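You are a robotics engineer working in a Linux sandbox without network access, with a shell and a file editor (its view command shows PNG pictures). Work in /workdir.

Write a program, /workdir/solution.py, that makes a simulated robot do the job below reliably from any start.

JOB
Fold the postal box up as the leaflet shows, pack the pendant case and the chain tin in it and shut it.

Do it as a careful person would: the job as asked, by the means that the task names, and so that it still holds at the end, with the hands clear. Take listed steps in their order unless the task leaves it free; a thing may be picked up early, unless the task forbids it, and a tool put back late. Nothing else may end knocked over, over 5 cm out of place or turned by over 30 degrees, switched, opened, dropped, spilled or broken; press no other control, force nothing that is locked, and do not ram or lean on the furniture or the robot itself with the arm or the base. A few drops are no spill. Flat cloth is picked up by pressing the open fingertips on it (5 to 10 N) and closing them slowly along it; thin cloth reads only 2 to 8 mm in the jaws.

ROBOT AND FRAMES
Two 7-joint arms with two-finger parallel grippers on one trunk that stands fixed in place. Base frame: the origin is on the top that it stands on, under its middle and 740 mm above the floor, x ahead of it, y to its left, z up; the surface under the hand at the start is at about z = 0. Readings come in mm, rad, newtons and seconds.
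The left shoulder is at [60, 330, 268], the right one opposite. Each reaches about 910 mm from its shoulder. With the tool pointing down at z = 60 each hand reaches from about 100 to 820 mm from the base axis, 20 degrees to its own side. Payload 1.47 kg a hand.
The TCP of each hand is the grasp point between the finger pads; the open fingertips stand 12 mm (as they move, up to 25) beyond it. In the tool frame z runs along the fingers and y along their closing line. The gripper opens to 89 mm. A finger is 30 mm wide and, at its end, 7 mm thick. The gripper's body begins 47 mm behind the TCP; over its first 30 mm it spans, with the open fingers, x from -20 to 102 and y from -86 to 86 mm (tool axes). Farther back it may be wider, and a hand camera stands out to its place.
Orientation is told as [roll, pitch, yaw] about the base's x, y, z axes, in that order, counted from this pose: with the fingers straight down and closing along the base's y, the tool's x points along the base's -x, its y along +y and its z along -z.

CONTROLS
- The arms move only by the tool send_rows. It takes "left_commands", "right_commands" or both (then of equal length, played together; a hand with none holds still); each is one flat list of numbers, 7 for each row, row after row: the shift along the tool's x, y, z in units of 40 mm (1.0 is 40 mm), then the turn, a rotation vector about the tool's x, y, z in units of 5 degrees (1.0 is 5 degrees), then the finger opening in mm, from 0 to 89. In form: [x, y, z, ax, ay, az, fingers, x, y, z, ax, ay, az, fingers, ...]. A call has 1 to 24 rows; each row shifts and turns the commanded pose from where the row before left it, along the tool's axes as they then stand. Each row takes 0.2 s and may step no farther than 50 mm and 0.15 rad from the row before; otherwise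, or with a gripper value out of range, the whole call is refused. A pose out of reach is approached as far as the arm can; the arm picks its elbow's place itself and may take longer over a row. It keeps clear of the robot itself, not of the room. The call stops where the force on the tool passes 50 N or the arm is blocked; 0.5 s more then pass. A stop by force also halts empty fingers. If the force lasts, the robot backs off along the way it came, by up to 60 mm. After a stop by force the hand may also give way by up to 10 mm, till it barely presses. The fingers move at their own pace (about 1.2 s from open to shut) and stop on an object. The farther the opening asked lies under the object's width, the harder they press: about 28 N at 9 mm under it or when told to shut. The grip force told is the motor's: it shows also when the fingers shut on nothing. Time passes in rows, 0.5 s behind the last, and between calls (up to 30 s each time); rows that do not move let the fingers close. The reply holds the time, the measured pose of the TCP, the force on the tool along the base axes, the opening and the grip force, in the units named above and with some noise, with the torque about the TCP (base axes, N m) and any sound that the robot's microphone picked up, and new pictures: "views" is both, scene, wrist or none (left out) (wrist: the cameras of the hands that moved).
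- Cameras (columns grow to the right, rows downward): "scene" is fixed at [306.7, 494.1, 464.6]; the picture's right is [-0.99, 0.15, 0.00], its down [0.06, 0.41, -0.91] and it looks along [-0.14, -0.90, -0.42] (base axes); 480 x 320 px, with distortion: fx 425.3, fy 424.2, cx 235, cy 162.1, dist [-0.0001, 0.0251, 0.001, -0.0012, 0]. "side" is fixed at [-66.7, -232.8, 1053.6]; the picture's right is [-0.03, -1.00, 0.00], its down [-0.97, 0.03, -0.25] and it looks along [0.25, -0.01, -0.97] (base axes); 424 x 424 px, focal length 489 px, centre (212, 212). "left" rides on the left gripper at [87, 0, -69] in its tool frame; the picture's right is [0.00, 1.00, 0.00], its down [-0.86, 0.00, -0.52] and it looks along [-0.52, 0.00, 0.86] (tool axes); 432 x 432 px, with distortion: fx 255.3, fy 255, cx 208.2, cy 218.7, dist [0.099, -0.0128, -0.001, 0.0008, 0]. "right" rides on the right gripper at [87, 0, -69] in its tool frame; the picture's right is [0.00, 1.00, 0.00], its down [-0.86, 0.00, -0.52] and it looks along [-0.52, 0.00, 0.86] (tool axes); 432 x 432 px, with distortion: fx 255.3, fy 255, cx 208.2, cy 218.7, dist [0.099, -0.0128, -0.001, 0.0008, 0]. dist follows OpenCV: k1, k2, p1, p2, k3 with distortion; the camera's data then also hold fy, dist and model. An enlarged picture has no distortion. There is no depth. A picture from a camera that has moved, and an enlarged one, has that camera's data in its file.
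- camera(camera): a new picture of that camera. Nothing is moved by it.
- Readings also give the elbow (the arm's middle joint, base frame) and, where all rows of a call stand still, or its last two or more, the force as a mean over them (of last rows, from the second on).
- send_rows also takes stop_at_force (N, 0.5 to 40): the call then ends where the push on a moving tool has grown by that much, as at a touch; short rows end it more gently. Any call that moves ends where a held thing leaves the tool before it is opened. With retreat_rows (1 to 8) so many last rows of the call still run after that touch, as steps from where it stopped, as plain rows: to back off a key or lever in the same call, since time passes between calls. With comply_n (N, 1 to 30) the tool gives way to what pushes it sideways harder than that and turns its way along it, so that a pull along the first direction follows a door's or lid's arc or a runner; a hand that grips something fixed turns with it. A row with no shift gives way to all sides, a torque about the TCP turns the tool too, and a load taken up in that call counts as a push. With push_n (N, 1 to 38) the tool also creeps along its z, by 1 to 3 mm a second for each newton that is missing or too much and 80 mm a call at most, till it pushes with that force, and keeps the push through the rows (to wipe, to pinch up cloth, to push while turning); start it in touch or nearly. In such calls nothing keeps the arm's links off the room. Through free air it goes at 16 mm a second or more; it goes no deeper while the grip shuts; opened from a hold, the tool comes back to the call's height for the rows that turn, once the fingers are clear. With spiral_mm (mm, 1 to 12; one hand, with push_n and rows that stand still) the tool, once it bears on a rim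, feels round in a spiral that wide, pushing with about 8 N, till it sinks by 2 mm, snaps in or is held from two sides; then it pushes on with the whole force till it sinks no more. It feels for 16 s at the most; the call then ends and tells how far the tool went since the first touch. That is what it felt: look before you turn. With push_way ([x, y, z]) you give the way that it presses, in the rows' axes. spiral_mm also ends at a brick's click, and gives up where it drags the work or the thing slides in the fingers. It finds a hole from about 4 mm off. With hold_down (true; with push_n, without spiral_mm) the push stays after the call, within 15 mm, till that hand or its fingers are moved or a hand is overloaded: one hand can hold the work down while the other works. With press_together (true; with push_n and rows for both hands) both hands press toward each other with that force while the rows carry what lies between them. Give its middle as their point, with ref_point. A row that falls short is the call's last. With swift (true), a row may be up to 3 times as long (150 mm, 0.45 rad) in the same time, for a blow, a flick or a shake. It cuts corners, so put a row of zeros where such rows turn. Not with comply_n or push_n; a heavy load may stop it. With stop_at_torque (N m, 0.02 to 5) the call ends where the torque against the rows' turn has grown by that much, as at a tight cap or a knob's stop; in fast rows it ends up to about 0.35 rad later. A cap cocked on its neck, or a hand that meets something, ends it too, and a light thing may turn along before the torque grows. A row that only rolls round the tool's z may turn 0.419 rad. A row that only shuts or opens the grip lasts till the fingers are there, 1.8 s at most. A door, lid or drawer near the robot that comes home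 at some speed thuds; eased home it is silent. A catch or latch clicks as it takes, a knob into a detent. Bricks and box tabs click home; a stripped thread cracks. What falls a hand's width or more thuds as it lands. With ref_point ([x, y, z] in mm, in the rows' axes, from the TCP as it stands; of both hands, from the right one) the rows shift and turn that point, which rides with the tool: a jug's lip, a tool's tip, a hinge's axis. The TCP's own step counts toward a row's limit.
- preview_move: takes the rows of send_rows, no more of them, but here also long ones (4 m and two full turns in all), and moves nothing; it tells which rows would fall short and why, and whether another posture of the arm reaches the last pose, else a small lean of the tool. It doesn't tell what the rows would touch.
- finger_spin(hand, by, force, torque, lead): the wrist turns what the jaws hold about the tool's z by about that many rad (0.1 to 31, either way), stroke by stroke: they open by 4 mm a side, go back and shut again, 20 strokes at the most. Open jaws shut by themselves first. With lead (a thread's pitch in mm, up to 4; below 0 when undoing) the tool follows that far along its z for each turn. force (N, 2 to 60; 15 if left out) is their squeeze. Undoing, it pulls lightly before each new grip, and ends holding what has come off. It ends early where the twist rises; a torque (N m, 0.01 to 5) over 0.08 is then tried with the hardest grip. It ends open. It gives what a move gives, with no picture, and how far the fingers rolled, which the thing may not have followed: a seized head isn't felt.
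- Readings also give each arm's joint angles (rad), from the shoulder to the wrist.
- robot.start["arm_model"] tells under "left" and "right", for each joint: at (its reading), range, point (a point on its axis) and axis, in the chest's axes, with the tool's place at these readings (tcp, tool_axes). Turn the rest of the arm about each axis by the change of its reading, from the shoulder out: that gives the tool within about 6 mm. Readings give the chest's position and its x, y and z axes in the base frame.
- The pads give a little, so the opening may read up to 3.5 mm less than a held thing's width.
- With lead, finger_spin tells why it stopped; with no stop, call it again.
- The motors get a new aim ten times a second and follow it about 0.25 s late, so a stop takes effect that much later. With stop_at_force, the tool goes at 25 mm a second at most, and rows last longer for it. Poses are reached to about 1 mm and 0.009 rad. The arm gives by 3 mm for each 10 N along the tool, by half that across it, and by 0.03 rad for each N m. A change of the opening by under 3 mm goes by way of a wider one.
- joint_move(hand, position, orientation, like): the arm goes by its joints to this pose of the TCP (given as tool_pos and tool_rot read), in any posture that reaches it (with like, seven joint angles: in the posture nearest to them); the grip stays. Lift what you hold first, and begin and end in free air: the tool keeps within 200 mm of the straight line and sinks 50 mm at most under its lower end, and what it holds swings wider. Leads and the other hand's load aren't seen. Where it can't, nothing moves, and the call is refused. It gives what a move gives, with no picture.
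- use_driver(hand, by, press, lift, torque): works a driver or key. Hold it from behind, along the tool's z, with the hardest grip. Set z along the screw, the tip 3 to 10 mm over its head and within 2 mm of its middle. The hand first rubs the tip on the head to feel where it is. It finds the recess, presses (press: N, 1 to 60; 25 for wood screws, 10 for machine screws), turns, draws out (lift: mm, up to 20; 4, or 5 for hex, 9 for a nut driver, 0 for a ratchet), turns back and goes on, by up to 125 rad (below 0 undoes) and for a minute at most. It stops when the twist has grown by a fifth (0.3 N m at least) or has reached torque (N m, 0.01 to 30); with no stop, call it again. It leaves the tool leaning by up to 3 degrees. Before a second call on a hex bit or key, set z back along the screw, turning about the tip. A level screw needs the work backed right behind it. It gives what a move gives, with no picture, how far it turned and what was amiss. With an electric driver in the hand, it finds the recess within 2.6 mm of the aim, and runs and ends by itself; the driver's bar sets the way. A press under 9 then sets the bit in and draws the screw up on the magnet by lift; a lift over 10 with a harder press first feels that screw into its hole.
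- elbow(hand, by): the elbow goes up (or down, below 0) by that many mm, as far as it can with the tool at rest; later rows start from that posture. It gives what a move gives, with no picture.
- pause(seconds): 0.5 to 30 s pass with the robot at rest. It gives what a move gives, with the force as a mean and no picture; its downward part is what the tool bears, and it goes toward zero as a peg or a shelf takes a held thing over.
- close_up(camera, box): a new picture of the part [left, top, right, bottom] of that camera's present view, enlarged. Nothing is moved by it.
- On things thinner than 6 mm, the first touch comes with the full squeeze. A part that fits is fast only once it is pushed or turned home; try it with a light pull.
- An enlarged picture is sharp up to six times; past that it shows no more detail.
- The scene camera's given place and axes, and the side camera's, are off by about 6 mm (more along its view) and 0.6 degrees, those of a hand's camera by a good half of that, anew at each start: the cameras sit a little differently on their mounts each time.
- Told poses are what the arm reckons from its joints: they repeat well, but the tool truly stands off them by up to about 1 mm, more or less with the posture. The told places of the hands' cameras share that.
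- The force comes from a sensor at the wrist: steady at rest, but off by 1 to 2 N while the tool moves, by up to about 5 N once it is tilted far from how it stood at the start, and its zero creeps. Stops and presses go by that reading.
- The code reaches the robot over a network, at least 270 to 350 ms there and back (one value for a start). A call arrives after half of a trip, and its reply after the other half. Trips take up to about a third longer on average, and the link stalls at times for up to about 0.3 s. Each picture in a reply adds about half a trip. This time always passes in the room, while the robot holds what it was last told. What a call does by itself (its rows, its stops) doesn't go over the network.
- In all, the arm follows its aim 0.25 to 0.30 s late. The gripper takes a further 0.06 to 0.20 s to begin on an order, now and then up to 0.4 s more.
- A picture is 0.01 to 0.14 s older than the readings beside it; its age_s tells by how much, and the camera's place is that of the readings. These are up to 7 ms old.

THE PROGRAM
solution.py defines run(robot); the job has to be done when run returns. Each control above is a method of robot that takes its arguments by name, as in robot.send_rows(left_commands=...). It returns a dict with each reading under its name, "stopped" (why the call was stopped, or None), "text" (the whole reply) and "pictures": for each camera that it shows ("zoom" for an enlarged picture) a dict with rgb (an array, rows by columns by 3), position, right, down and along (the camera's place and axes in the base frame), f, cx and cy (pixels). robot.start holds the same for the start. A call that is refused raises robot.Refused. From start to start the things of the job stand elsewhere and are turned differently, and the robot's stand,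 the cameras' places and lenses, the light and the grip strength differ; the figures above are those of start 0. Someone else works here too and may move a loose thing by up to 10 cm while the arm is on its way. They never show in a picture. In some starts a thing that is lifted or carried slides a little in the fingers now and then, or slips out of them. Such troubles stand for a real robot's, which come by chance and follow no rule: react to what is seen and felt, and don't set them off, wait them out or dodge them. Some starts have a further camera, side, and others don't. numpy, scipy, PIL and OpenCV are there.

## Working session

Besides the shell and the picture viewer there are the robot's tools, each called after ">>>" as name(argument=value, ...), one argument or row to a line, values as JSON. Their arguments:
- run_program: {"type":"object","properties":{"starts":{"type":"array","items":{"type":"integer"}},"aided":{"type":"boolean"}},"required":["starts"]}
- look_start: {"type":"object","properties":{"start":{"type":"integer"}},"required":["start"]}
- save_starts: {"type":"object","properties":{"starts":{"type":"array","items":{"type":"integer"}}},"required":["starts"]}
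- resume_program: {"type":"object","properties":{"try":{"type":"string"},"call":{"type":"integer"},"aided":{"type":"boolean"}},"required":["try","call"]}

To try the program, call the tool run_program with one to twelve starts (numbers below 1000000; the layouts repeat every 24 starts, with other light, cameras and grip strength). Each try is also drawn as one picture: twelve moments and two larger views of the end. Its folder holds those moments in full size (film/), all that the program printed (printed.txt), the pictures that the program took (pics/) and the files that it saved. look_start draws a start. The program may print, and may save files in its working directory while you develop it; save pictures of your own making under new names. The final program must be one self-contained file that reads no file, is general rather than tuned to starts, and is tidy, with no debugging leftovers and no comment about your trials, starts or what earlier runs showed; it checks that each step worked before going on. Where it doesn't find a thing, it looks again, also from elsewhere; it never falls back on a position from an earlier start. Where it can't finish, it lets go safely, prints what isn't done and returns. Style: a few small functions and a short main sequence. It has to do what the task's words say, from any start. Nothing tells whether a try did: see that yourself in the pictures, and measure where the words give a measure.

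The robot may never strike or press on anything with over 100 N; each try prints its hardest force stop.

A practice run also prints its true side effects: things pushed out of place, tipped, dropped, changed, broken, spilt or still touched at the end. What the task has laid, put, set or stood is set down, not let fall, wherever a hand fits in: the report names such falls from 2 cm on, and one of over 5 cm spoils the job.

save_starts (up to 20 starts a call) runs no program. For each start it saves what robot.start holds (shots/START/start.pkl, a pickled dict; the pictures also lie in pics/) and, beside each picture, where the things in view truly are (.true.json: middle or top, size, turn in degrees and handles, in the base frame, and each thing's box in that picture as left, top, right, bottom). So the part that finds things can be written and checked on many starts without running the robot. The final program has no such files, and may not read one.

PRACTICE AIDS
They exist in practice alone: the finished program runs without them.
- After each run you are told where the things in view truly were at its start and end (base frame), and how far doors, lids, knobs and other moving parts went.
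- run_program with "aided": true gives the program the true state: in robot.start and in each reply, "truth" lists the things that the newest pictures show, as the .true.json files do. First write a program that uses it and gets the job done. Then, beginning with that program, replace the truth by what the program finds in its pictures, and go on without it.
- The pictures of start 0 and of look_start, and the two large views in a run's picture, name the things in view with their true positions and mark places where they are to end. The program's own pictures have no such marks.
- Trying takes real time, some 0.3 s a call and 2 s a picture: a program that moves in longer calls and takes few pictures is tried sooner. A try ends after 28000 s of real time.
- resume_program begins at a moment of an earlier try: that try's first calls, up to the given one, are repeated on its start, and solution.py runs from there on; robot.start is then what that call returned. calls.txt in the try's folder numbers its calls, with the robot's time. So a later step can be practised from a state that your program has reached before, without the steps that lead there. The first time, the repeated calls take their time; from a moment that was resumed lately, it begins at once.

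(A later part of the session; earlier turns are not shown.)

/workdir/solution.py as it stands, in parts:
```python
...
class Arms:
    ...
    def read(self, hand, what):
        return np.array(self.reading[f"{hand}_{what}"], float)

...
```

```bash
cd /workdir; cat src/8_route.py src/9_job.py; cat tail.py; cat build.py
```

```text
# ---------------------------------------------------------------- moves through free air

Sweep = namedtuple("Sweep", "seconds balls gaps")


def crowding(gaps):
    """What it costs, in seconds, to pass things at these gaps."""
    return (np.clip(32 - gaps, 0, None) ** 2 / 300 + 2 * np.clip(6 - gaps, 0, None)).sum()


class Airway:
    """The postures that one arm may stop at: its present one, its goal if any, and high ones round its column."""

    def __init__(self, room, box, hand, joints, grip, goal):
        self.room, self.box, self.hand, self.grip, self.sweeps = room, box, hand, grip, {}
        ends = [joints] + ([] if goal is None else [goal])
        tools = [link_frames(hand, end)[-1] for end in ends]
        raised = [solve(hand, Pose(tcp + axes[:, 2] * tip_length(0) + UP * height, axes)) for tcp, axes in tools for height in (60, 130)]
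        around = [solve(hand, Pose(SHOULDER[hand] * [1, 1, 0] + 265 * heading(a) + UP * 250, tool(a)))[0] for a in range(-90, 91, 30)]
        self.postures = ends + [posture for posture, spare in raised if spare > 0]
        self.postures += [np.r_[posture[:6], end[6]] for posture in around for end in ends]

    def sweep(self, start, end):
        """The time that a move between two postures takes, the room that it sweeps, and its gaps to the room."""
        if (start, end) not in self.sweeps:
            a, b = self.postures[start], self.postures[end]
            joints = np.linspace(a, b, int(np.max(abs(b - a) * [16, 16, 10, 12, 6, 6, 4])) + 1 + (start != end))
            balls, tcp = body(self.hand, joints, self.grip), link_frames(self.hand, joints)[-1][0]
            gaps = np.minimum(self.room.arm_gap(self.hand, balls), gaps_between(balls, self.box).min(axis=(1, 2)))
            direct = np.linalg.norm(tcp - np.linspace(tcp[0], tcp[-1], len(tcp)), axis=1).max() < 140
            direct &= tcp[:, 2].min() > tcp[[0, -1], 2].min() - 25
            self.sweeps[start, end] = Sweep(self.seconds(start, end) if direct else np.inf, balls, gaps)
        return self.sweeps[start, end]

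    def seconds(self, start, end):
        return (start != end) * (1.5 + abs(self.postures[end] - self.postures[start]).max())

    def gaps_to(self, start, end, balls):
        return gaps_between(self.sweep(start, end).balls, balls).min(axis=(1, 2))

    def out_of_the_way(self, bodies):
        """The numbers of the high postures that keep clear of all these bodies."""
        high = np.array([k for k in range(len(self.postures)) if self.sweep(k, k).balls[0][..., 2].min() > 200])
        gaps = np.array([min([self.sweep(k, k).gaps[0] + 25] + [self.gaps_to(k, k, balls)[0] for balls in bodies]) for k in high])
        return high[gaps >= min(45, gaps.max())]


def route(airways, accepted):
    """Moves (hand, number of a posture), one arm at a time, till each arm is in one of its accepted postures."""

    def ahead(state):
        return sum(min(airways[hand].seconds(at, end) for end in accepted[hand]) for hand, at in zip(HANDS, state))

    def toll(hand, start, end, other_at):
        own, other = airways[hand].sweep(start, end), airways[OTHER[hand]].sweep(other_at, other_at)
        return own.seconds + crowding(np.minimum(own.gaps, airways[hand].gaps_to(start, end, other.balls)))

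    queue, settled = [(0.0, 0.0, (0, 0), (), None)], set()
    while queue:
        _, cost, state, moves, untried = heapq.heappop(queue)
        if state in settled:
            continue
        if untried:
            cost += toll(*untried)
            heapq.heappush(queue, (cost + ahead(state), cost, state, moves, ()))
        elif ahead(state) == 0:
            return moves, cost
        else:
            settled.add(state)
            for k, hand in enumerate(HANDS):
                for end in set(range(len(airways[hand].postures))) - {state[k]}:
                    after = state[:k] + (end,) + state[k + 1:]
                    hope = cost + airways[hand].seconds(state[k], end) + ahead(after)
                    heapq.heappush(queue, (hope, cost, after, moves + ((hand, end),), (hand, state[k], end, state[1 - k])))


def travel(arms, room, box, tracks):
    """Brings each hand to the first pose of its track, and a hand without one out of the other's way."""
    airways, accepted = {}, {}
    for hand in HANDS:
        if hand in tracks and hand != arms.carrier and tracks[hand][0].grip < arms.aims[hand].grip - 3:
            arms.grip(hand, tracks[hand][0].grip)
        goal = solve(hand, tracks[hand][0])[0] if hand in tracks else None
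        airways[hand] = Airway(room, (box, np.zeros(len(box))), hand, arms.read(hand, "joint angles"), arms.pose(hand).grip, goal)
        accepted[hand] = [1]
    for hand in set(HANDS) - set(tracks):
        busy = [body(OTHER[hand], solve(OTHER[hand], pose)[0], pose.grip) for pose in tracks.get(OTHER[hand], ())]
        accepted[hand] = airways[hand].out_of_the_way(busy)
    moves, cost = route(airways, accepted)
    if cost > 400:
        raise Upset("there is no free way for the arms")
    for hand, number in moves:
        joints = airways[hand].postures[number]
        goal = (tracks[hand][0].tcp, tracks[hand][0].axes) if hand in tracks and number == 1 else link_frames(hand, joints)[-1]
        arms.swing(hand, *goal, joints)
# ---------------------------------------------------------------- keeping track

class Sight:
    """What is known of the room, the box and the things, and the looks that keep it true."""

    def __init__(self, arms):
        self.arms, self.tracker = arms, Tracker()
        self.room, self.place, self.angles, self.board, self.things = None, None, {}, None, {}
        self.colours = {}

    def pictures(self):
        return [(hand, self.arms.robot.camera(camera=hand)["pictures"][hand]) for hand in HANDS]

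    def views(self, pictures=None):
        return [View(hand, picture, self.colours[hand], self.tracker.mount(hand)) for hand, picture in pictures or self.pictures()]

    def survey(self):
        """Maps the table from high postures; these are safe before anything is known."""
        order = sorted(HANDS, key=lambda hand: self.arms.pose(hand).tip[1] * np.sign(SHOULDER[hand][1]))
        pictures = []
        for lookouts in ((230, -90), (230, 0), (230, 90)), ((150, 45), (300, -45)):
            for (y, camera), hand in product(lookouts, order):
                pose = Pose(np.array([310, y * np.sign(SHOULDER[hand][1]), 318]), tool(camera * np.sign(SHOULDER[hand][1])), 89)
                self.arms.swing(hand, pose.tcp, pose.axes, solve(hand, pose)[0])
                pictures += self.pictures() if hand == order[-1] else []
            self.colours = {hand: table_colour([picture for camera, picture in pictures if camera == hand]) for hand in HANDS}
            views = self.views(pictures)
            guess = search_box(views, {}, range(-180, 180, 5))
            if guess is not None and self.recognise(views, [guess]):
                self.board = search_board(views)
                self.room = Room(views, footprint(shape({})[0], self.place), self.board)
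                self.spot_things(views)
                return
        raise Failure("the flat box is not to be seen")

    def obstacle(self):
        return to_base(self.place, box_points(self.angles))

    def peer(self, spot, camera):
        """Views from high above a spot, with the camera near the given heading if there is room for that."""
        offsets = np.array(list(product((0, -70, 70), (0, -70, 70), range(-180, 180, 30))), float)
        places, pose = offsets + [spot[0], spot[1], camera], Pose(UP * 240, tool(0), 80)
        liking = -np.linalg.norm(offsets * [1, 1, 0.6], axis=1) / 10
        scores = np.array([np.minimum(track_slack(self.room, hand, [pose], places, 0), 30) * 2 + liking for hand in HANDS])
        k, best = np.unravel_index(scores.argmax(), scores.shape)
        if scores.max() > 0:
            travel(self.arms, self.room, self.obstacle(), {HANDS[k]: [pose.seen_from(places[best])]})
            self.arms.grip(HANDS[k], pose.grip)
        return self.views()

    def recognise(self, views, guesses, unsure=None):
        """Fits the box to the views, starting from the best guess; tells whether they bear the fit out."""
        angles = {**self.angles, **(unsure or {})}
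        place = max(guesses, key=lambda guess: np.subtract(*agreement(views, self.tracker.fit(views, guess, angles, reaches=(16, 8))[0], angles))) \
            if len(guesses) > 1 else guesses[0]
        if unsure:
            place = self.tracker.fit(views, place, angles, list(unsure), reaches=(16, 8, 4))[0]
            for name in list(unsure) * 2:
                angles[name] = gauge(views, place, angles, name)
        loose = [name for name, angle in angles.items() if angle]
        place, angles, doubt = self.tracker.fit(views, place, angles, loose)
        good, bad = agreement(views, place, angles)
        if doubt > 4 or good < max(15, 2.5 * bad):
            return False
        self.place, self.angles, _ = self.tracker.fit(views, place, angles, loose, reaches=(3,), learn=True)
        return True

    def follow_box(self, guesses=None, unsure=None):
        """Finds the box where it is expected, or else by looks from several sides."""
        guesses = guesses or [self.place]
        if self.recognise(self.views(), guesses, unsure):
            return
        views, (x, y, yaw) = [], guesses[-1]
        for dx, dy, camera in ((0, 0, 0), (0, 0, 90), (0, 0, -90), (0, 150, 45), (0, -150, -45)):
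            views += self.peer((x + dx, y + dy), camera)
            found = search_box(views, {**self.angles, **(unsure or {})}, yaw + np.arange(-60, 61, 5))
            if self.recognise(views, guesses + ([] if found is None else [found]), unsure):
                return
        raise Failure("the box is not to be seen")

    def spot_things(self, views, things=THINGS):
        """Notes the things that these views show, and returns the last one's place."""
        allowed = (self.room.support > 0) & (fixture_gap(GRID) > 5)
        for thing in things:
            place = search_thing(views, thing, allowed)
            if place is not None:
                self.things[thing.name] = place
        return place

    def find_thing(self, thing):
        """Looks for a thing where it last was, round there, on the board and all over the table."""
        known = [place[:2] for place in (self.things.pop(thing.name, None), self.board, self.place) if place is not None]
        spots = known + [known[0] + 110 * heading(a)[:2] for a in (0, 90, 180, 270)] + list(product((180, 380), (-550, -200, 200, 550)))
        for k, spot in enumerate(spots):
            if self.spot_things(self.peer(spot, 70 * k), [thing]) is not None:
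                return
        raise Failure(f"the {thing.name} is not to be seen")

    def floor_under(self, place):
        on_board = self.board is not None and footprint([BOARD], self.board)[cells(place)]
        return BOARD[0, 2] if on_board else CARD * footprint(shape(self.angles)[0], self.place)[cells(place)]


# ---------------------------------------------------------------- the job

class Moved(Upset):
    """Something is no longer where it was."""


class Job:
    """Works through the stages, and moves the box whenever the next step has no room."""

    def __init__(self, robot):
        self.arms = Arms(robot)
        self.sight = Sight(self.arms)
        self.stages = [list(stage) for stage in STAGES]
        self.barred, self.moves = set(), 0

    def approach(self, plan, hand, place):
        """Brings the hands to where a plan begins, given the place of its frame."""
        tracks = {h: [pose.seen_from(place) for pose in [first] + track] for h, first, track in zip((hand, OTHER[hand]), plan.firsts, plan.tracks)}
        travel(self.arms, self.sight.room, self.sight.obstacle(), tracks)

    def approach_box(self, plan, hand):
        before = self.sight.place
        self.approach(plan, hand, before)
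        self.sight.follow_box()
        if np.linalg.norm((self.sight.place - before) * [1, 1, 3]) > 15:
            raise Moved("the box has been moved")
        self.approach(plan, hand, self.sight.place) if self.far_from(plan, hand) else None

    def far_from(self, plan, hand):
        return any(np.linalg.norm(hand_at(first.seen_from(self.sight.place))[0][-5:] - hand_at(self.arms.pose(h))[0][-5:], axis=1).max() > 35
                   for h, first in zip((hand, OTHER[hand]), plan.firsts))

    def act(self, act, option, hand, place):
        act(Hand(self.arms, hand, place), Hand(self.arms, OTHER[hand], place), **option)

    def picks(self, thing):
        """For each hand and lean with which a thing can be picked up, the best plan for that."""
        sight = self.sight
        place, ways = sight.things[thing.name], {}
        others = [(30.0, footprint([other.outline], sight.things[other.name])) for other in THINGS if other is not thing and other.name in sight.things]
        room = sight.room.with_loose(*others, *((panel[:, 2].max(), footprint([panel], sight.place)) for panel in shape(sight.angles)[0] if panel[:, 2].max() > 9))
        options = varied([dict(width=thing.width, floor=sight.floor_under(place))], lean=(0, -15, 12, -28, 20, 26), camera=range(0, 360, 90 if len(thing.yaws) > 1 else 30))
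        for plan, hand in product((draft(pick_up, option) for option in options), HANDS):
            slack = min(track_slack(room, hand, plan.tracks[0], place[None], 0)[0], 30)
            if slack > ways.get((hand, plan.option["lean"]), (3,))[0]:
                ways[hand, plan.option["lean"]] = slack, plan
        best = max([slack for slack, _ in ways.values()], default=0)
        return {key: plan for key, (slack, plan) in ways.items() if slack >= min(best, 12)}

    def unusable(self):
        """The ways of doing steps that have failed here, or whose grasp cannot pick their thing up."""
        barred = set(self.barred)
        for step in (step for stage in self.stages for step in stage if step.thing and step.name in self.sight.things):
            picks = self.picks(step.thing)
            barred |= {(step.name, repr(option), hand) for option, hand in product(step.options, HANDS) if (hand, option["lean"]) not in picks}
        return barred

    def fetch(self, thing, hand, lean):
        """Picks a thing up, and returns the means to put it back."""
        sight = self.sight
        plan, before = self.picks(thing)[hand, lean], sight.things[thing.name]
        self.approach(plan, hand, before)
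        self.arms.grip(hand, plan.firsts[0].grip)
        place = sight.spot_things([view for view in sight.views() if view.camera == hand], [thing])
        if place is None:
            sight.find_thing(thing)
        if place is None or np.linalg.norm(place[:2] - before[:2]) > 20 or abs((place[2] - before[2] + 45) % 90 - 45) > 15:
            raise Moved(f"the {thing.name} has been moved")
        place = np.r_[place[:2], before[2] + (place[2] - before[2] + 45) % 90 - 45]
        self.put_back = partial(self.lay_back, plan, hand, place)
        self.act(pick_up, plan.option, hand, place)

    def lay_back(self, plan, hand, place):
        self.approach(plan, hand, place)
        self.act(partial(set_down, spot=(0, 0)), plan.option, hand, place)

    def do(self, step, plan, hand):
        sight = self.sight
        if step.thing:
            self.fetch(step.thing, hand, plan.option["lean"])
        self.approach_box(plan, hand)
        self.unsure = step.result
        self.act(step.act, plan.option, hand, sight.place)
        sight.follow_box(unsure=step.result)
        self.unsure = {}
        short = [name for name, least in step.proof.items() if sight.angles[name] < least]
        if short:
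            raise Short(f"the {short[0]} is not folded far enough")
        sight.things.pop(step.name, None)
        self.stages[0].remove(step)

    def shift(self, handle, places):
        """Moves the box through these places by one handle."""
        sight, act = self.sight, slide if handle.turns else drag
        places = np.array(places if handle.turns else places[:9])

        def option():
            offsets = places - sight.place
            return dict(pose=handle.pose, places=np.c_[(offsets * [1, 1, 0] @ turn(UP, sight.place[2]))[:, :2], offsets[:, 2] * handle.turns])

        self.approach_box(draft(act, option()), handle.hand)
        start = sight.place
        self.act(act, option(), handle.hand, start)
        sight.follow_box([start + (places[-1] - start) * part for part in ((1,) if handle.turns else (0.4, 0.6, 1, 0.8))])

    def make_room(self):
        """Moves the box to where the coming steps have room; tells whether there is such a place."""
        sight, barred = self.sight, self.unusable() - self.barred
        for least in (14, 9, 3):
            roads = Roads(sight.room, sight.place, sight.angles, min(least, 8))
            goal = best_place(sight.room, roads, self.stages, sight.angles, least, barred)
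            if goal is not None:
                break
        else:
            return False
        target, self.barred = roads.places[goal], set()
        for _ in range(14):
            self.shift(*roads.legs(goal)[0])
            if roads.apart(sight.place, target) < 9:
                break
            roads = Roads(sight.room, sight.place, sight.angles, min(least, 8))
            goal = np.argmin(np.where(np.isfinite(roads.cost), roads.apart(roads.places, target), np.inf))
            if roads.cost[goal] == 0:
                break
        return True

    def advance(self):
        """Does one step of the present stage, or else moves the box."""
        sight = self.sight
        for step in self.stages[0]:
            if step.thing and step.name not in sight.things:
                sight.find_thing(step.thing)
        barred = self.unusable() if self.stages[0][0].thing else self.barred
        ways = [(step, *step_slack(sight.room, step, sight.angles, sight.place[None], 3, 25, barred)) for step in self.stages[0]]
        step, (slack,), (way,) = max(ways, key=lambda way: way[1][0])
        if slack < 8 and self.moves < 4:
            self.moves += 1
            if self.make_room():
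                return
        if slack < 3:
            raise Failure(f"there is no room for the {step.name}")
        try:
            self.do(step, *way)
        except (Moved, Short):
            raise
        except Upset:
            self.barred.add((step.name, repr(way[0].option), way[1]))
            raise
        self.moves = 0

    def recover(self):
        """Gets the hands free after an upset, and looks at what has come of it."""
        self.arms.stand_clear()
        if self.arms.carrier and self.arms.pose(self.arms.carrier).grip > 30:
            self.put_back()
        self.arms.carrier = None
        self.sight.follow_box(unsure=self.unsure)
        self.unsure = {}

    def work(self):
        self.unsure, upsets, shaken = {}, 0, False
        self.sight.survey()
        while self.stages:
            try:
                if shaken:
                    self.recover()
                shaken = False
                self.advance()
            except Upset as upset:
                print(f"anew: {upset}")
                upsets, shaken = upsets + 1, True
                if upsets > 14:
                    raise Failure("too much has gone wrong") from upset
            self.stages = [stage for stage in self.stages if stage]

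    def finish(self):
        """Sets down what is held and takes the hands away."""
        try:
            self.arms.stand_clear()
            if self.arms.carrier:
                self.put_back()
            if self.sight.room:
                travel(self.arms, self.sight.room, self.sight.obstacle(), {})
        except Upset as upset:
            print(f"the hands stay where they are: {upset}")


class Short(Upset):
    """A fold has not come far enough."""


def run(robot):
    job = Job(robot)
    try:
        job.work()
    except (Failure, Upset) as failure:
        print(f"giving up, {failure}; not done:", ", ".join(step.name for stage in job.stages for step in stage))
    job.finish()
# ======== development tail ========
import pickle,os,sys,glob,time,traceback,zlib
np.set_printoptions(precision=1,suppress=True,linewidth=200)
class Spy:
    def __init__(s,robot):
        s._r=robot; s.Refused=robot.Refused; s.start=robot.start; s.n=0; s.t=robot.start.get('t',0); s.truth={}; s.f=open('log.txt','w'); s.looks=open('looks.pkl','wb'); s.aided='truth' in robot.start; s.job=None; s.shots=[]
    def say(s,*a): print(f'#{s.n} t{s.t:.0f}',*a,file=s.f,flush=True)
    def __getattr__(s,name):
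        def call(**kw):
            s.n+=1
            try: r=getattr(s._r,name)(**kw)
            except s._r.Refused as e: s.say('REFUSED',name,str(e)[:200]); raise
            s.t=r.get('t',s.t)
            if name=='camera':
                for t in r.get('truth',[]): s.truth[t['name'].replace('postal box ','')]=t
                return r
            s.truth={}; o=[]
            pl=s.job.sight.place if s.job.sight.place is not None else np.zeros(3); B=turn(UP,pl[2])
            for h in HANDS:
                if h+'_commands' in kw or kw.get('hand')==h or np.linalg.norm(r[h+'_force'])>6:
                    R=Rotation.from_euler('xyz',r[h+'_tool_rot']).as_matrix()@TOOL_DOWN; g=r[h+'_opening']
                    e=np.linalg.norm(np.array(r[h+'_tool_pos'])-s.job.arms.aims[h].tcp)
                    o.append(f"{h[0]} {(r[h+'_tool_pos']+R[:,2]*tip_length(g)-pl*[1,1,0])@B} F{r[h+'_force']@B} g{g} e{e:.0f}"+(f" q3={r[h+'_joint angles'][2]:.1f}" if abs(r[h+'_joint angles'][2])>.25 else ''))
            s.say('  ',name[:2],*o,('STOP '+r['stopped'][:110]) if r['stopped'] else '',('HEARD '+str(r['heard'])) if r.get('heard') else '')
            return r
        return call
def true_state(T):
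    A={('flap' if k=='lid flap' else k.replace('lid wing','wing')):t['now'] for k,t in T.items() if 'now' in t}
    K={'postal box':(0,0),'left side':(-86.5,0),'right side':(86.5,0),'back wall':(0,71.6),'front wall':(0,-71.6)}
    if abs(A.get('back wall',9))<3: K['lid']=(0,122.6)
    a=np.array([K[n] for n in K if n in T]); w=np.array([T[n].get('pivot',T[n].get('centre'))[:2] for n in K if n in T])
    if len(a)<3: return (np.r_[T['postal box']['centre'][:2],T['postal box']['yaw']] if 'postal box' in T else np.full(3,np.nan)),A
    a0,w0=a-a.mean(0),w-w.mean(0); y=np.degrees(np.arctan2((a0[:,0]*w0[:,1]-a0[:,1]*w0[:,0]).sum(),(a0*w0).sum()))
    return np.r_[w.mean(0)-turn(UP,y)[:2,:2]@a.mean(0),y],A
def short(k): return ''.join(w[0] for w in k.split()) if ' ' in k else k
def wrap(cls,name):
    def deco(f):
        old=getattr(cls,name); setattr(cls,name,lambda s,*a,**k:f(old,s,*a,**k))
    return deco
@wrap(View,'__init__')
def _(old,s,camera,picture,table,mount):
    old(s,camera,picture,table,mount); s.raw=(camera,{**{k:v for k,v in picture.items() if k!='rgb'},'png':cv2.imencode('.png',picture['rgb'])[1]},table)
@wrap(Sight,'recognise')
def _(old,s,views,guesses,unsure=None):
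    r=s.arms.robot; before=(dict(s.angles),s.tracker.mounts.copy(),s.tracker.certainty.copy()); ok=old(s,views,guesses,unsure)
    if r.aided and unsure: r.camera(camera='scene')
    tp,A=true_state(r.truth); e=(s.place-tp) if ok else np.full(3,np.nan); e[2]=(e[2]+180)%360-180
    pickle.dump(dict(n=r.n,raw=[v.raw for v in views],guesses=guesses,unsure=unsure,before=before,ok=ok,place=s.place,angles=s.angles,true=(tp,A),T=r.truth),r.looks); r.looks.flush()
    r.say('LOOK',len(views),'ok' if ok else 'FAIL',s.place,'err',e@turn(UP,tp[2]) if r.aided else '','agree',*(agreement(views,s.place,s.angles) if ok else ()),
          ' '.join(f"{short(k)}={s.angles.get(k,0):.0f}/{A.get(k,np.nan):.0f}" for k in PANELS if unsure and (k in unsure or abs(A.get(k,s.angles.get(k,0))-s.angles.get(k,0))>10)))
    return ok
@wrap(Sight,'spot_things')
def _(old,s,views,things=THINGS):
    r=s.arms.robot; p=old(s,views,things)
    pickle.dump(dict(n=r.n,raw=[v.raw for v in views],things=[t.name for t in things],T=r.truth,found=p),r.looks); r.looks.flush()
    r.say('SPOT',*[(t.name,s.things.get(t.name),r.truth.get(t.name,{}).get('centre'),r.truth.get(t.name,{}).get('yaw')) for t in things],'last',p); return p
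@wrap(Job,'act')
def _(old,s,act,option,hand,place):
    s.arms.robot.say('ACT',getattr(act,'func',act).__name__,{k:v for k,v in getattr(act,'keywords',{}).items()},hand,{k:(v[-1] if k=='places' else v.tip if k=='pose' else v) for k,v in option.items()})
    old(s,act,option,hand,place)
@wrap(Job,'advance')
def _(old,s):
    r=s.arms.robot; g=s.sight; r.say('SNAP',[x.name for x in s.stages[0]])
    if not os.path.exists('room.pkl'): pickle.dump(g.room.__dict__,open('room.pkl','wb'))
    pickle.dump(dict(sight={k:v for k,v in g.__dict__.items() if k not in('arms','tracker','room')},tracker=g.tracker.__dict__,stages=[[x.name for x in st] for st in s.stages],
                     aims={h:tuple(a) for h,a in s.arms.aims.items()},reading={k:v for k,v in s.arms.reading.items() if k!='pictures'}),open(f'snap{r.n}.pkl','wb'))
    try: old(s)
    except (Upset,Failure) as e:
        r.say('!!',type(e).__name__,e); r.ups=r.__dict__.get('ups',0)+(not isinstance(e,Moved))
        if r.ups>=MAX_UPSETS: raise Failure('dev limit')
        raise
@wrap(Job,'__init__')
def _(old,s,robot): old(s,robot); robot.job=s
@wrap(Sight,'survey')
def _(old,s):
    r=s.arms.robot
    if r.start.get('t',1)==0: return old(s)
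    folder,n=open('/workdir/resume.txt').read().split(); folder=glob.glob(f'/workdir/runs/{folder}*')[0]
    d=pickle.load(open(f'{folder}/snap{n}.pkl','rb')); s.__dict__.update(d['sight']); s.tracker.__dict__.update(d['tracker']); r.n=int(n)
    s.room=Room.__new__(Room); s.room.__dict__.update(pickle.load(open(f'{folder}/room.pkl','rb')))
    s.arms.aims={h:Aim(*a) for h,a in d['aims'].items()}; s.arms.reading=d['reading']
    by={x.name:x for st in STAGES for x in st}; r.job.stages=[[by[k] for k in st] for st in d['stages']]
MAX_UPSETS=4
_run=run
def run(robot):
    spy=Spy(robot)
    try: _run(spy)
    except Exception: spy.say(traceback.format_exc()); print('CRASH')
    if spy.aided:
        for c in spy.start['pictures'] if 0 else ('scene','left','right'): spy.camera(camera=c)
        spy.say('END',*true_state(spy.truth))
"""concatenates src/[0-9]*.py into OUT (default final.py); dev tail optional"""
import glob,sys
def text(): return '\n\n'.join(open(f).read().rstrip('\n')+'\n' for f in sorted(glob.glob('/workdir/src/[0-9]*.py')))
if __name__=='__main__':
    open('/workdir/prog.py','w').write(text())
    if len(sys.argv)>1:
        t=text()
        if sys.argv[1]!='final': t+='\n\n'+open('/workdir/'+sys.argv[1]).read()
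        open('/workdir/solution.py','w').write(t)
```

```bash
cd /workdir; python3 build.py tail.py; python3 -c "import ast;ast.parse(open('solution.py').read())"
```

```text
(no output)
```

>>> run_program(
  starts=[1,3,7,14,17,19],
  aided=true,
)

```text
start 1: the program ran to its end; ended at 350 s after 171 calls; force stops 0; side effects: none; picture: runs/035_start1/film.png
truly, at the start (base frame, mm): postal box middle [145.0, 158.0, 2.0], turned -79.0 degrees; pendant case middle [245.0, -72.0, 19.0], turned -101.0 degrees; postal box inside top [147.0, 159.0, 3.0], turned -79.0 degrees; chain tin middle [153.0, -55.0, 18.0], turned -101.0 degrees; postal box leaflet middle [581.0, 172.0, 133.0], turned -93.0 degrees; postal box right lid wing middle [353.0, 96.0, 2.0], turned to 0.0 degrees (shut 90.0, open 0.0); postal box lid flap middle [417.0, 211.0, 2.0], turned to 0.0 degrees (shut 90.0, open 0.0); postal box left lid wing middle [315.0, 294.0, 2.0], turned to 0.0 degrees (shut 90.0, open 0.0); postal box lid middle [331.0, 194.0, 2.0], turned to 0.0 degrees (shut 90.0, open 0.0); postal box right back ear middle [261.0, 67.0, 2.0], turned to 0.0 degrees (shut 90.0, open 0.0); postal box left back ear middle [219.0, 287.0, 2.0], turned to 0.0 degrees (shut 90.0, open 0.0); postal box back wall middle [241.0, 177.0, 2.0], turned to -0.0 degrees (shut 90.0, open 0.0); order board middle [199.0, -64.0, 5.0], turned -101.0 degrees
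truly, at the end (base frame, mm): postal box middle [260.0, 186.0, 2.0], turned 79.0 degrees; pendant case middle [245.0, -72.0, 19.0], turned -101.0 degrees; postal box inside top [258.0, 186.0, 3.0], turned 79.0 degrees; chain tin middle [153.0, -55.0, 18.0], turned -101.0 degrees; order board middle [199.0, -64.0, 5.0], turned -101.0 degrees; postal box right side middle [276.0, 271.0, 27.0], turned to 90.0 degrees (shut 90.0, open 0.0); postal box left side middle [244.0, 101.0, 27.0], turned to 91.4 degrees (shut 90.0, open 0.0); postal box left back ear middle [151.0, 103.0, 27.0], turned to -32.9 degrees (shut 90.0, open 0.0); postal box left front ear middle [332.0, 69.0, 27.0], turned to -32.9 degrees (shut 90.0, open 0.0); postal box right front ear middle [371.0, 264.0, 27.0], turned to -22.6 degrees (shut 90.0, open 0.0); postal box right back ear middle [201.0, 256.0, 27.0], turned to 84.4 degrees (shut 90.0, open 0.0); postal box right lid wing middle [89.0, 320.0, 2.0], turned to 0.6 degrees (shut 90.0, open 0.0); postal box left lid wing middle [52.0, 121.0, 2.0], turned to 0.0 degrees (shut 90.0, open 0.0); postal box back wall middle [164.0, 203.0, 2.0], turned to -0.0 degrees (shut 90.0, open 0.0); postal box front wall middle [355.0, 168.0, 2.0], turned to 0.2 degrees (shut 90.0, open 0.0); postal box wall top middle [384.0, 163.0, 2.0], turned to -0.0 degrees (shut 90.0, open 0.0)
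truly, parts that move: postal box right lid wing turns from 90 (shut) to 0 (open) degrees: 0 at the start, 0 to 0.6 on the way, 0.6 at the end; postal box lid flap turns from 90 (shut) to 0 (open) degrees: 0 at the start, 0 to 0 on the way, 0 at the end; postal box left lid wing turns from 90 (shut) to 0 (open) degrees: 0 at the start, 0 to 0 on the way, 0 at the end; postal box lid turns from 90 (shut) to 0 (open) degrees: 0 at the start, -0.4 to 0 on the way, 0 at the end; postal box right back ear turns from 90 (shut) to 0 (open) degrees: 0 at the start, -54.6 to 162.7 on the way, 84.4 at the end; postal box left back ear turns from 90 (shut) to 0 (open) degrees: 0 at the start, -61.3 to 0.3 on the way, -32.9 at the end; postal box back wall turns from 90 (shut) to 0 (open) degrees: -0 at the start, -0 to 2.6 on the way, -0 at the end; postal box left side turns from 90 (shut) to 0 (open) degrees: -0 at the start, -0 to 155.6 on the way, 91.4 at the end
anew: stopped (right hand): the arm was blocked (forearm on something outside); the commanded pose is now the measured one
anew: the left side is not folded far enough
anew: stopped (right hand): the arm was blocked (forearm on something outside); the commanded pose is now the measured one
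giving up, dev limit; not done: right front ear, left front ear, left back ear, front wall, inner wall, right wing, left wing, flap, back wall, pendant case, chain tin, lid, lid's edge

start 3: the program ran to its end; ended at 887 s after 460 calls; force stops 0; side effects: none; picture: runs/035_start3/film.png
truly, at the start (base frame, mm): postal box middle [176.0, 117.0, 2.0], turned -77.0 degrees; pendant case middle [174.0, -179.0, 19.0], turned 121.0 degrees; postal box inside top [178.0, 117.0, 3.0], turned -77.0 degrees; chain tin middle [255.0, -130.0, 18.0], turned 121.0 degrees; postal box leaflet middle [573.0, 54.0, 133.0], turned -94.0 degrees; postal box lid flap middle [446.0, 178.0, 2.0], turned to 0.0 degrees (shut 90.0, open 0.0); postal box lid middle [361.0, 158.0, 2.0], turned to 0.0 degrees (shut 90.0, open 0.0); postal box left lid wing middle [342.0, 258.0, 2.0], turned to 0.0 degrees (shut 90.0, open 0.0); postal box right lid wing middle [386.0, 60.0, 2.0], turned to 0.0 degrees (shut 90.0, open 0.0); postal box back wall middle [271.0, 138.0, 2.0], turned to -0.0 degrees (shut 90.0, open 0.0); order board middle [215.0, -154.0, 5.0], turned 121.0 degrees; postal box left back ear middle [246.0, 247.0, 2.0], turned to 0.0 degrees (shut 90.0, open 0.0); postal box right back ear middle [295.0, 29.0, 2.0], turned to 0.0 degrees (shut 90.0, open 0.0); postal box right side middle [201.0, 8.0, 2.0], turned to -0.0 degrees (shut 90.0, open 0.0); postal box left side middle [151.0, 226.0, 2.0], turned to -0.0 degrees (shut 90.0, open 0.0); postal box right front ear middle [105.0, -14.0, 2.0], turned to -0.0 degrees (shut 90.0, open 0.0)
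truly, at the end (base frame, mm): postal box middle [320.0, 199.0, 2.0], turned 4.0 degrees; pendant case middle [174.0, -179.0, 19.0], turned 121.0 degrees; postal box inside top [320.0, 201.0, 3.0], turned 4.0 degrees; chain tin middle [255.0, -130.0, 18.0], turned 121.0 degrees; postal box right lid wing middle [391.0, 383.0, 50.0], turned to 89.9 degrees (shut 90.0, open 0.0); postal box right back ear middle [373.0, 273.0, 27.0], turned to 85.8 degrees (shut 90.0, open 0.0); postal box wall top middle [324.0, 131.0, 52.0], turned to 91.4 degrees (shut 90.0, open 0.0); postal box lid flap middle [304.0, 453.0, 76.0], turned to 40.8 degrees (shut 90.0, open 0.0); postal box lid middle [308.0, 383.0, 31.0], turned to 19.8 degrees (shut 90.0, open 0.0); postal box right side middle [406.0, 205.0, 27.0], turned to 90.3 degrees (shut 90.0, open 0.0); postal box front wall middle [325.0, 128.0, 27.0], turned to 89.4 degrees (shut 90.0, open 0.0); postal box inner wall middle [324.0, 135.0, 27.0], turned to 87.8 degrees (shut 90.0, open 0.0); postal box back wall middle [314.0, 297.0, 3.0], turned to 3.6 degrees (shut 90.0, open 0.0); postal box right front ear middle [381.0, 135.0, 27.0], turned to 89.6 degrees (shut 90.0, open 0.0); postal box left front ear middle [267.0, 128.0, 27.0], turned to 89.6 degrees (shut 90.0, open 0.0); postal box left lid wing middle [229.0, 373.0, 50.0], turned to 95.9 degrees (shut 90.0, open 0.0)
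truly, parts that move: postal box lid flap turns from 90 (shut) to 0 (open) degrees: 0 at the start, 0 to 90.1 on the way, 40.8 at the end; postal box lid turns from 90 (shut) to 0 (open) degrees: 0 at the start, -0.1 to 66.3 on the way, 19.8 at the end; postal box left lid wing turns from 90 (shut) to 0 (open) degrees: 0 at the start, 0 to 169.4 on the way, 95.9 at the end; postal box right lid wing turns from 90 (shut) to 0 (open) degrees: 0 at the start, 0 to 169.4 on the way, 89.9 at the end; postal box back wall turns from 90 (shut) to 0 (open) degrees: -0 at the start, -2.1 to 22 on the way, 3.6 at the end; postal box left back ear turns from 90 (shut) to 0 (open) degrees: 0 at the start, -67.2 to 165.6 on the way, 82.1 at the end; postal box right back ear turns from 90 (shut) to 0 (open) degrees: 0 at the start, -63.6 to 167.3 on the way, 85.8 at the end; postal box right side turns from 90 (shut) to 0 (open) degrees: -0 at the start, -0 to 156.2 on the way, 90.3 at the end
anew: the fingers do not hold what they should
anew: the back wall is not folded far enough
anew: the back wall is not folded far enough
giving up, dev limit; not done: back wall, pendant case, chain tin, lid, lid's edge

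start 7: the program ran to its end; ended at 601 s after 311 calls; force stops 0; side effects: none; picture: runs/035_start7/film.png
truly, at the start (base frame, mm): postal box middle [186.0, 140.0, 2.0], turned -54.0 degrees; pendant case middle [184.0, -195.0, 19.0], turned -168.0 degrees; postal box inside top [188.0, 141.0, 3.0], turned -54.0 degrees; chain tin middle [163.0, -103.0, 18.0], turned -168.0 degrees; postal box leaflet middle [601.0, 235.0, 133.0], turned -94.0 degrees; postal box lid flap middle [409.0, 304.0, 2.0], turned to 0.0 degrees (shut 90.0, open 0.0); postal box right lid wing middle [401.0, 173.0, 2.0], turned to 0.0 degrees (shut 90.0, open 0.0); postal box lid middle [338.0, 252.0, 2.0], turned to 0.0 degrees (shut 90.0, open 0.0); postal box left lid wing middle [281.0, 335.0, 2.0], turned to 0.0 degrees (shut 90.0, open 0.0); postal box right back ear middle [331.0, 107.0, 2.0], turned to 0.0 degrees (shut 90.0, open 0.0); postal box right side middle [253.0, 49.0, 2.0], turned to -0.0 degrees (shut 90.0, open 0.0); postal box back wall middle [264.0, 197.0, 2.0], turned to -0.0 degrees (shut 90.0, open 0.0); order board middle [173.0, -149.0, 5.0], turned -168.0 degrees; postal box right front ear middle [174.0, -8.0, 2.0], turned to -0.0 degrees (shut 90.0, open 0.0); postal box left back ear middle [197.0, 287.0, 2.0], turned to 0.0 degrees (shut 90.0, open 0.0)
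truly, at the end (base frame, mm): postal box middle [363.0, 132.0, 2.0], turned -173.0 degrees; pendant case middle [184.0, -195.0, 19.0], turned -168.0 degrees; postal box inside top [364.0, 130.0, 3.0], turned -173.0 degrees; chain tin middle [163.0, -103.0, 18.0], turned -168.0 degrees; postal box inner wall middle [347.0, 262.0, 36.0], turned to 6.5 degrees (shut 90.0, open 0.0); postal box left back ear middle [430.0, 69.0, 27.0], turned to 84.4 degrees (shut 90.0, open 0.0); postal box right back ear middle [314.0, 55.0, 28.0], turned to 85.5 degrees (shut 90.0, open 0.0); postal box left side middle [449.0, 143.0, 27.0], turned to 89.9 degrees (shut 90.0, open 0.0); postal box right side middle [277.0, 121.0, 27.0], turned to 89.0 degrees (shut 90.0, open 0.0); postal box left front ear middle [412.0, 210.0, 27.0], turned to 83.2 degrees (shut 90.0, open 0.0); postal box right front ear middle [295.0, 202.0, 28.0], turned to 70.0 degrees (shut 90.0, open 0.0); postal box back wall middle [375.0, 36.0, 2.0], turned to 0.0 degrees (shut 90.0, open 0.0); postal box wall top middle [348.0, 255.0, 8.0], turned to 65.7 degrees (shut 90.0, open 0.0); postal box front wall middle [351.0, 229.0, 3.0], turned to 3.9 degrees (shut 90.0, open 0.0); postal box leaflet middle [601.0, 235.0, 133.0], turned -94.0 degrees; postal box lid middle [387.0, -56.0, 2.0], turned to -0.0 degrees (shut 90.0, open 0.0)
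truly, parts that move: postal box lid flap turns from 90 (shut) to 0 (open) degrees: 0 at the start, 0 to 0 on the way, -0 at the end; postal box right lid wing turns from 90 (shut) to 0 (open) degrees: 0 at the start, 0 to 0 on the way, 0 at the end; postal box lid turns from 90 (shut) to 0 (open) degrees: 0 at the start, -0.1 to 0.2 on the way, -0 at the end; postal box left lid wing turns from 90 (shut) to 0 (open) degrees: 0 at the start, 0 to 0.1 on the way, 0.1 at the end; postal box right back ear turns from 90 (shut) to 0 (open) degrees: 0 at the start, -57.4 to 166.8 on the way, 85.5 at the end; postal box right side turns from 90 (shut) to 0 (open) degrees: -0 at the start, -0 to 154.4 on the way, 89 at the end; postal box back wall turns from 90 (shut) to 0 (open) degrees: -0 at the start, -0.3 to 0.2 on the way, 0 at the end; postal box right front ear turns from 90 (shut) to 0 (open) degrees: -0 at the start, -57.5 to 166.2 on the way, 70 at the end
anew: the front wall is not folded far enough
anew: the fingertip did not meet the edge
anew: the fingertip did not meet the edge
giving up, dev limit; not done: inner wall, right wing, left wing, flap, back wall, pendant case, chain tin, lid, lid's edge

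start 14: the program ran to its end; ended at 1033 s after 540 calls; force stops 0; side effects: none; picture: runs/035_start14/film.png
truly, at the start (base frame, mm): postal box middle [248.0, 96.0, 2.0], turned 56.0 degrees; pendant case middle [271.0, -249.0, 19.0], turned -110.0 degrees; postal box inside top [247.0, 97.0, 3.0], turned 56.0 degrees; chain tin middle [183.0, -217.0, 18.0], turned -110.0 degrees; postal box leaflet middle [570.0, 175.0, 133.0], turned -91.0 degrees; postal box inner wall middle [376.0, 9.0, 2.0], turned to -0.0 degrees (shut 90.0, open 0.0); postal box wall top middle [353.0, 25.0, 2.0], turned to -0.0 degrees (shut 90.0, open 0.0); postal box front wall middle [329.0, 41.0, 2.0], turned to -0.0 degrees (shut 90.0, open 0.0); postal box right front ear middle [392.0, 134.0, 2.0], turned to -0.0 degrees (shut 90.0, open 0.0); order board middle [227.0, -233.0, 5.0], turned -110.0 degrees; postal box left front ear middle [266.0, -51.0, 2.0], turned to -0.0 degrees (shut 90.0, open 0.0); postal box right side middle [312.0, 189.0, 2.0], turned to -0.0 degrees (shut 90.0, open 0.0); postal box left side middle [185.0, 4.0, 2.0], turned to -0.0 degrees (shut 90.0, open 0.0); postal box back wall middle [168.0, 151.0, 2.0], turned to -0.0 degrees (shut 90.0, open 0.0); postal box right back ear middle [231.0, 243.0, 2.0], turned to 0.0 degrees (shut 90.0, open 0.0)
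truly, at the end (base frame, mm): postal box middle [323.0, 23.0, 2.0], turned 1.0 degrees; pendant case middle [271.0, -249.0, 19.0], turned -110.0 degrees; postal box inside top [323.0, 25.0, 3.0], turned 1.0 degrees; chain tin middle [183.0, -217.0, 18.0], turned -110.0 degrees; postal box inner wall middle [325.0, -90.0, 41.0], turned to 2.8 degrees (shut 90.0, open 0.0); postal box right front ear middle [386.0, -47.0, 31.0], turned to 82.6 degrees (shut 90.0, open 0.0); postal box left front ear middle [263.0, -49.0, 31.0], turned to 83.9 degrees (shut 90.0, open 0.0); postal box right side middle [413.0, 25.0, 27.0], turned to 81.7 degrees (shut 90.0, open 0.0); postal box wall top middle [325.0, -97.0, 14.0], turned to 92.7 degrees (shut 90.0, open 0.0); postal box front wall middle [325.0, -73.0, 6.0], turned to 10.3 degrees (shut 90.0, open 0.0); postal box left side middle [233.0, 22.0, 27.0], turned to 81.5 degrees (shut 90.0, open 0.0); postal box right back ear middle [386.0, 105.0, 31.0], turned to 66.1 degrees (shut 90.0, open 0.0); postal box left back ear middle [258.0, 100.0, 31.0], turned to 70.1 degrees (shut 90.0, open 0.0); order board middle [227.0, -233.0, 5.0], turned -110.0 degrees; postal box back wall middle [321.0, 121.0, 2.0], turned to -0.0 degrees (shut 90.0, open 0.0); postal box leaflet middle [570.0, 175.0, 133.0], turned -91.0 degrees
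truly, parts that move: postal box inner wall turns from 90 (shut) to 0 (open) degrees: -0 at the start, -0.7 to 12.1 on the way, 2.8 at the end; postal box wall top turns from 90 (shut) to 0 (open) degrees: -0 at the start, -1.1 to 157.1 on the way, 92.7 at the end; postal box front wall turns from 90 (shut) to 0 (open) degrees: -0 at the start, -0 to 42.8 on the way, 10.3 at the end; postal box right front ear turns from 90 (shut) to 0 (open) degrees: -0 at the start, -60.8 to 160 on the way, 82.6 at the end; postal box left front ear turns from 90 (shut) to 0 (open) degrees: -0 at the start, -57.1 to 163.2 on the way, 83.9 at the end; postal box right side turns from 90 (shut) to 0 (open) degrees: -0 at the start, -0 to 155.4 on the way, 81.7 at the end; postal box left side turns from 90 (shut) to 0 (open) degrees: -0 at the start, -0 to 154.2 on the way, 81.5 at the end; postal box back wall turns from 90 (shut) to 0 (open) degrees: -0 at the start, -1.2 to 0.2 on the way, -0 at the end
anew: the fingers do not hold what they should
anew: the fingers do not hold what they should
giving up, the box is not to be seen; not done: inner wall, right wing, left wing, flap, back wall, pendant case, chain tin, lid, lid's edge

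start 17: the program ran to its end; ended at 1067 s after 598 calls; force stops 0; side effects: none; picture: runs/035_start17/film.png
truly, at the start (base frame, mm): postal box middle [178.0, 119.0, 2.0], turned -61.0 degrees; pendant case middle [279.0, -198.0, 19.0], turned -21.0 degrees; postal box inside top [180.0, 120.0, 3.0], turned -61.0 degrees; chain tin middle [246.0, -286.0, 18.0], turned -21.0 degrees; postal box right lid wing middle [395.0, 124.0, 2.0], turned to 0.0 degrees (shut 90.0, open 0.0); postal box right back ear middle [317.0, 68.0, 2.0], turned to 0.0 degrees (shut 90.0, open 0.0); postal box leaflet middle [617.0, 131.0, 133.0], turned -90.0 degrees; order board middle [262.0, -242.0, 5.0], turned -21.0 degrees; postal box lid middle [344.0, 211.0, 2.0], turned to 0.0 degrees (shut 90.0, open 0.0); postal box back wall middle [263.0, 167.0, 2.0], turned to -0.0 degrees (shut 90.0, open 0.0); postal box right side middle [232.0, 21.0, 2.0], turned to -0.0 degrees (shut 90.0, open 0.0); postal box lid flap middle [420.0, 254.0, 2.0], turned to 0.0 degrees (shut 90.0, open 0.0); postal box left lid wing middle [297.0, 301.0, 2.0], turned to 0.0 degrees (shut 90.0, open 0.0); postal box left back ear middle [208.0, 264.0, 2.0], turned to 0.0 degrees (shut 90.0, open 0.0); postal box right front ear middle [147.0, -26.0, 2.0], turned to -0.0 degrees (shut 90.0, open 0.0); postal box front wall middle [93.0, 72.0, 2.0], turned to -0.0 degrees (shut 90.0, open 0.0)
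truly, at the end (base frame, mm): postal box middle [355.0, 139.0, 2.0], turned 4.0 degrees; pendant case middle [279.0, -198.0, 19.0], turned -21.0 degrees; postal box inside top [355.0, 140.0, 4.0], turned 4.0 degrees; chain tin middle [246.0, -286.0, 18.0], turned -21.0 degrees; order board middle [262.0, -242.0, 5.0], turned -21.0 degrees; postal box left front ear middle [303.0, 66.0, 27.0], turned to 89.6 degrees (shut 90.0, open 0.0); postal box wall top middle [360.0, 70.0, 52.0], turned to 91.5 degrees (shut 90.0, open 0.0); postal box front wall middle [360.0, 67.0, 27.0], turned to 89.4 degrees (shut 90.0, open 0.0); postal box inner wall middle [359.0, 74.0, 27.0], turned to 87.7 degrees (shut 90.0, open 0.0)
truly, parts that move: postal box right lid wing turns from 90 (shut) to 0 (open) degrees: 0 at the start, 0 to 171.1 on the way, 89.6 at the end; postal box right back ear turns from 90 (shut) to 0 (open) degrees: 0 at the start, -59.8 to 166.4 on the way, 30.6 at the end; postal box lid turns from 90 (shut) to 0 (open) degrees: 0 at the start, -0.2 to 76.7 on the way, 28.4 at the end; postal box back wall turns from 90 (shut) to 0 (open) degrees: -0 at the start, -1.8 to 2.9 on the way, -1.6 at the end; postal box right side turns from 90 (shut) to 0 (open) degrees: -0 at the start, -0 to 155.1 on the way, 89.4 at the end; postal box lid flap turns from 90 (shut) to 0 (open) degrees: 0 at the start, 0 to 91.4 on the way, 35 at the end; postal box left lid wing turns from 90 (shut) to 0 (open) degrees: 0 at the start, 0 to 169.7 on the way, 96.3 at the end; postal box left back ear turns from 90 (shut) to 0 (open) degrees: 0 at the start, -54.1 to 161.6 on the way, 70 at the end
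anew: the back wall is not folded far enough
anew: the chain tin has been moved
anew: the chain tin has been moved
anew: the chain tin has been moved
anew: the chain tin has been moved
anew: the chain tin has been moved
anew: the chain tin has been moved
anew: the chain tin has been moved
anew: the chain tin has been moved
anew: the chain tin has been moved
anew: the chain tin has been moved
anew: the chain tin has been moved
anew: the chain tin has been moved
anew: the chain tin has been moved
anew: the chain tin has been moved
giving up, too much has gone wrong; not done: pendant case, chain tin, lid, lid's edge

start 19: the program ran to its end; ended at 907 s after 451 calls; force stops 0; side effects: none; picture: runs/035_start19/film.png
truly, at the start (base frame, mm): postal box middle [247.0, -236.0, 2.0], turned 24.0 degrees; pendant case middle [55.0, -698.0, 19.0], turned -161.0 degrees; postal box inside top [247.0, -235.0, 3.0], turned 24.0 degrees; chain tin middle [25.0, -609.0, 18.0], turned -161.0 degrees; postal box right back ear middle [311.0, -103.0, 2.0], turned to 0.0 degrees (shut 90.0, open 0.0); postal box right side middle [350.0, -192.0, 2.0], turned to -0.0 degrees (shut 90.0, open 0.0); postal box right lid wing middle [263.0, -20.0, 2.0], turned to 0.0 degrees (shut 90.0, open 0.0); order board middle [40.0, -654.0, 5.0], turned -161.0 degrees; postal box right front ear middle [389.0, -281.0, 2.0], turned to -0.0 degrees (shut 90.0, open 0.0); postal box back wall middle [209.0, -147.0, 2.0], turned to -0.0 degrees (shut 90.0, open 0.0); postal box lid middle [172.0, -63.0, 2.0], turned to 0.0 degrees (shut 90.0, open 0.0); postal box leaflet middle [561.0, -379.0, 133.0], turned -98.0 degrees; postal box lid flap middle [137.0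, 17.0, 2.0], turned to 0.0 degrees (shut 90.0, open 0.0); postal box front wall middle [286.0, -326.0, 2.0], turned to -0.0 degrees (shut 90.0, open 0.0); postal box wall top middle [298.0, -352.0, 2.0], turned to -0.0 degrees (shut 90.0, open 0.0); polishing cloth middle [336.0, 296.0, 17.0], its own corners [[271.0, 356.0, 12.0], [249.0, 283.0, 10.0], [399.0, 276.0, 1.0], [387.0, 393.0, 1.0]], 25% lying open
truly, at the end (base frame, mm): postal box middle [335.0, -232.0, 2.0], turned -8.0 degrees; pendant case middle [55.0, -698.0, 19.0], turned -161.0 degrees; postal box inside top [336.0, -231.0, 3.0], turned -8.0 degrees; chain tin middle [25.0, -609.0, 18.0], turned -161.0 degrees; postal box inner wall middle [319.0, -344.0, 41.0], turned to 4.5 degrees (shut 90.0, open 0.0); postal box right front ear middle [385.0, -311.0, 30.0], turned to 85.9 degrees (shut 90.0, open 0.0); postal box right side middle [424.0, -245.0, 27.0], turned to 84.2 degrees (shut 90.0, open 0.0); postal box left front ear middle [266.0, -293.0, 30.0], turned to 86.5 degrees (shut 90.0, open 0.0); postal box left side middle [247.0, -220.0, 27.0], turned to 83.7 degrees (shut 90.0, open 0.0); postal box right back ear middle [424.0, -151.0, 28.0], turned to 28.0 degrees (shut 90.0, open 0.0); postal box left back ear middle [273.0, -129.0, 28.0], turned to 26.4 degrees (shut 90.0, open 0.0); postal box wall top middle [318.0, -352.0, 13.0], turned to 93.8 degrees (shut 90.0, open 0.0); postal box front wall middle [321.0, -328.0, 6.0], turned to 9.5 degrees (shut 90.0, open 0.0); postal box back wall middle [349.0, -136.0, 2.0], turned to -0.0 degrees (shut 90.0, open 0.0); postal box leaflet middle [561.0, -379.0, 133.0], turned -98.0 degrees; postal box lid middle [362.0, -45.0,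 2.0], turned to 0.0 degrees (shut 90.0, open 0.0)
truly, parts that move: postal box right back ear turns from 90 (shut) to 0 (open) degrees: 0 at the start, -63.8 to 166 on the way, 28 at the end; postal box right side turns from 90 (shut) to 0 (open) degrees: -0 at the start, -0 to 156.3 on the way, 84.2 at the end; postal box right lid wing turns from 90 (shut) to 0 (open) degrees: 0 at the start, 0 to 0.1 on the way, 0.1 at the end; postal box right front ear turns from 90 (shut) to 0 (open) degrees: -0 at the start, -63.8 to 166.2 on the way, 85.9 at the end; postal box back wall turns from 90 (shut) to 0 (open) degrees: -0 at the start, -0.4 to 0.2 on the way, -0 at the end; postal box lid turns from 90 (shut) to 0 (open) degrees: 0 at the start, -0.1 to 0.3 on the way, 0 at the end; postal box lid flap turns from 90 (shut) to 0 (open) degrees: 0 at the start, 0 to 0 on the way, 0 at the end; postal box front wall turns from 90 (shut) to 0 (open) degrees: -0 at the start, -0.1 to 48 on the way, 9.5 at the end
anew: the front wall is not folded far enough
anew: the fingers do not hold what they should
anew: the fingers do not hold what they should
giving up, dev limit; not done: inner wall, right wing, left wing, flap, back wall, pendant case, chain tin, lid, lid's edge
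```

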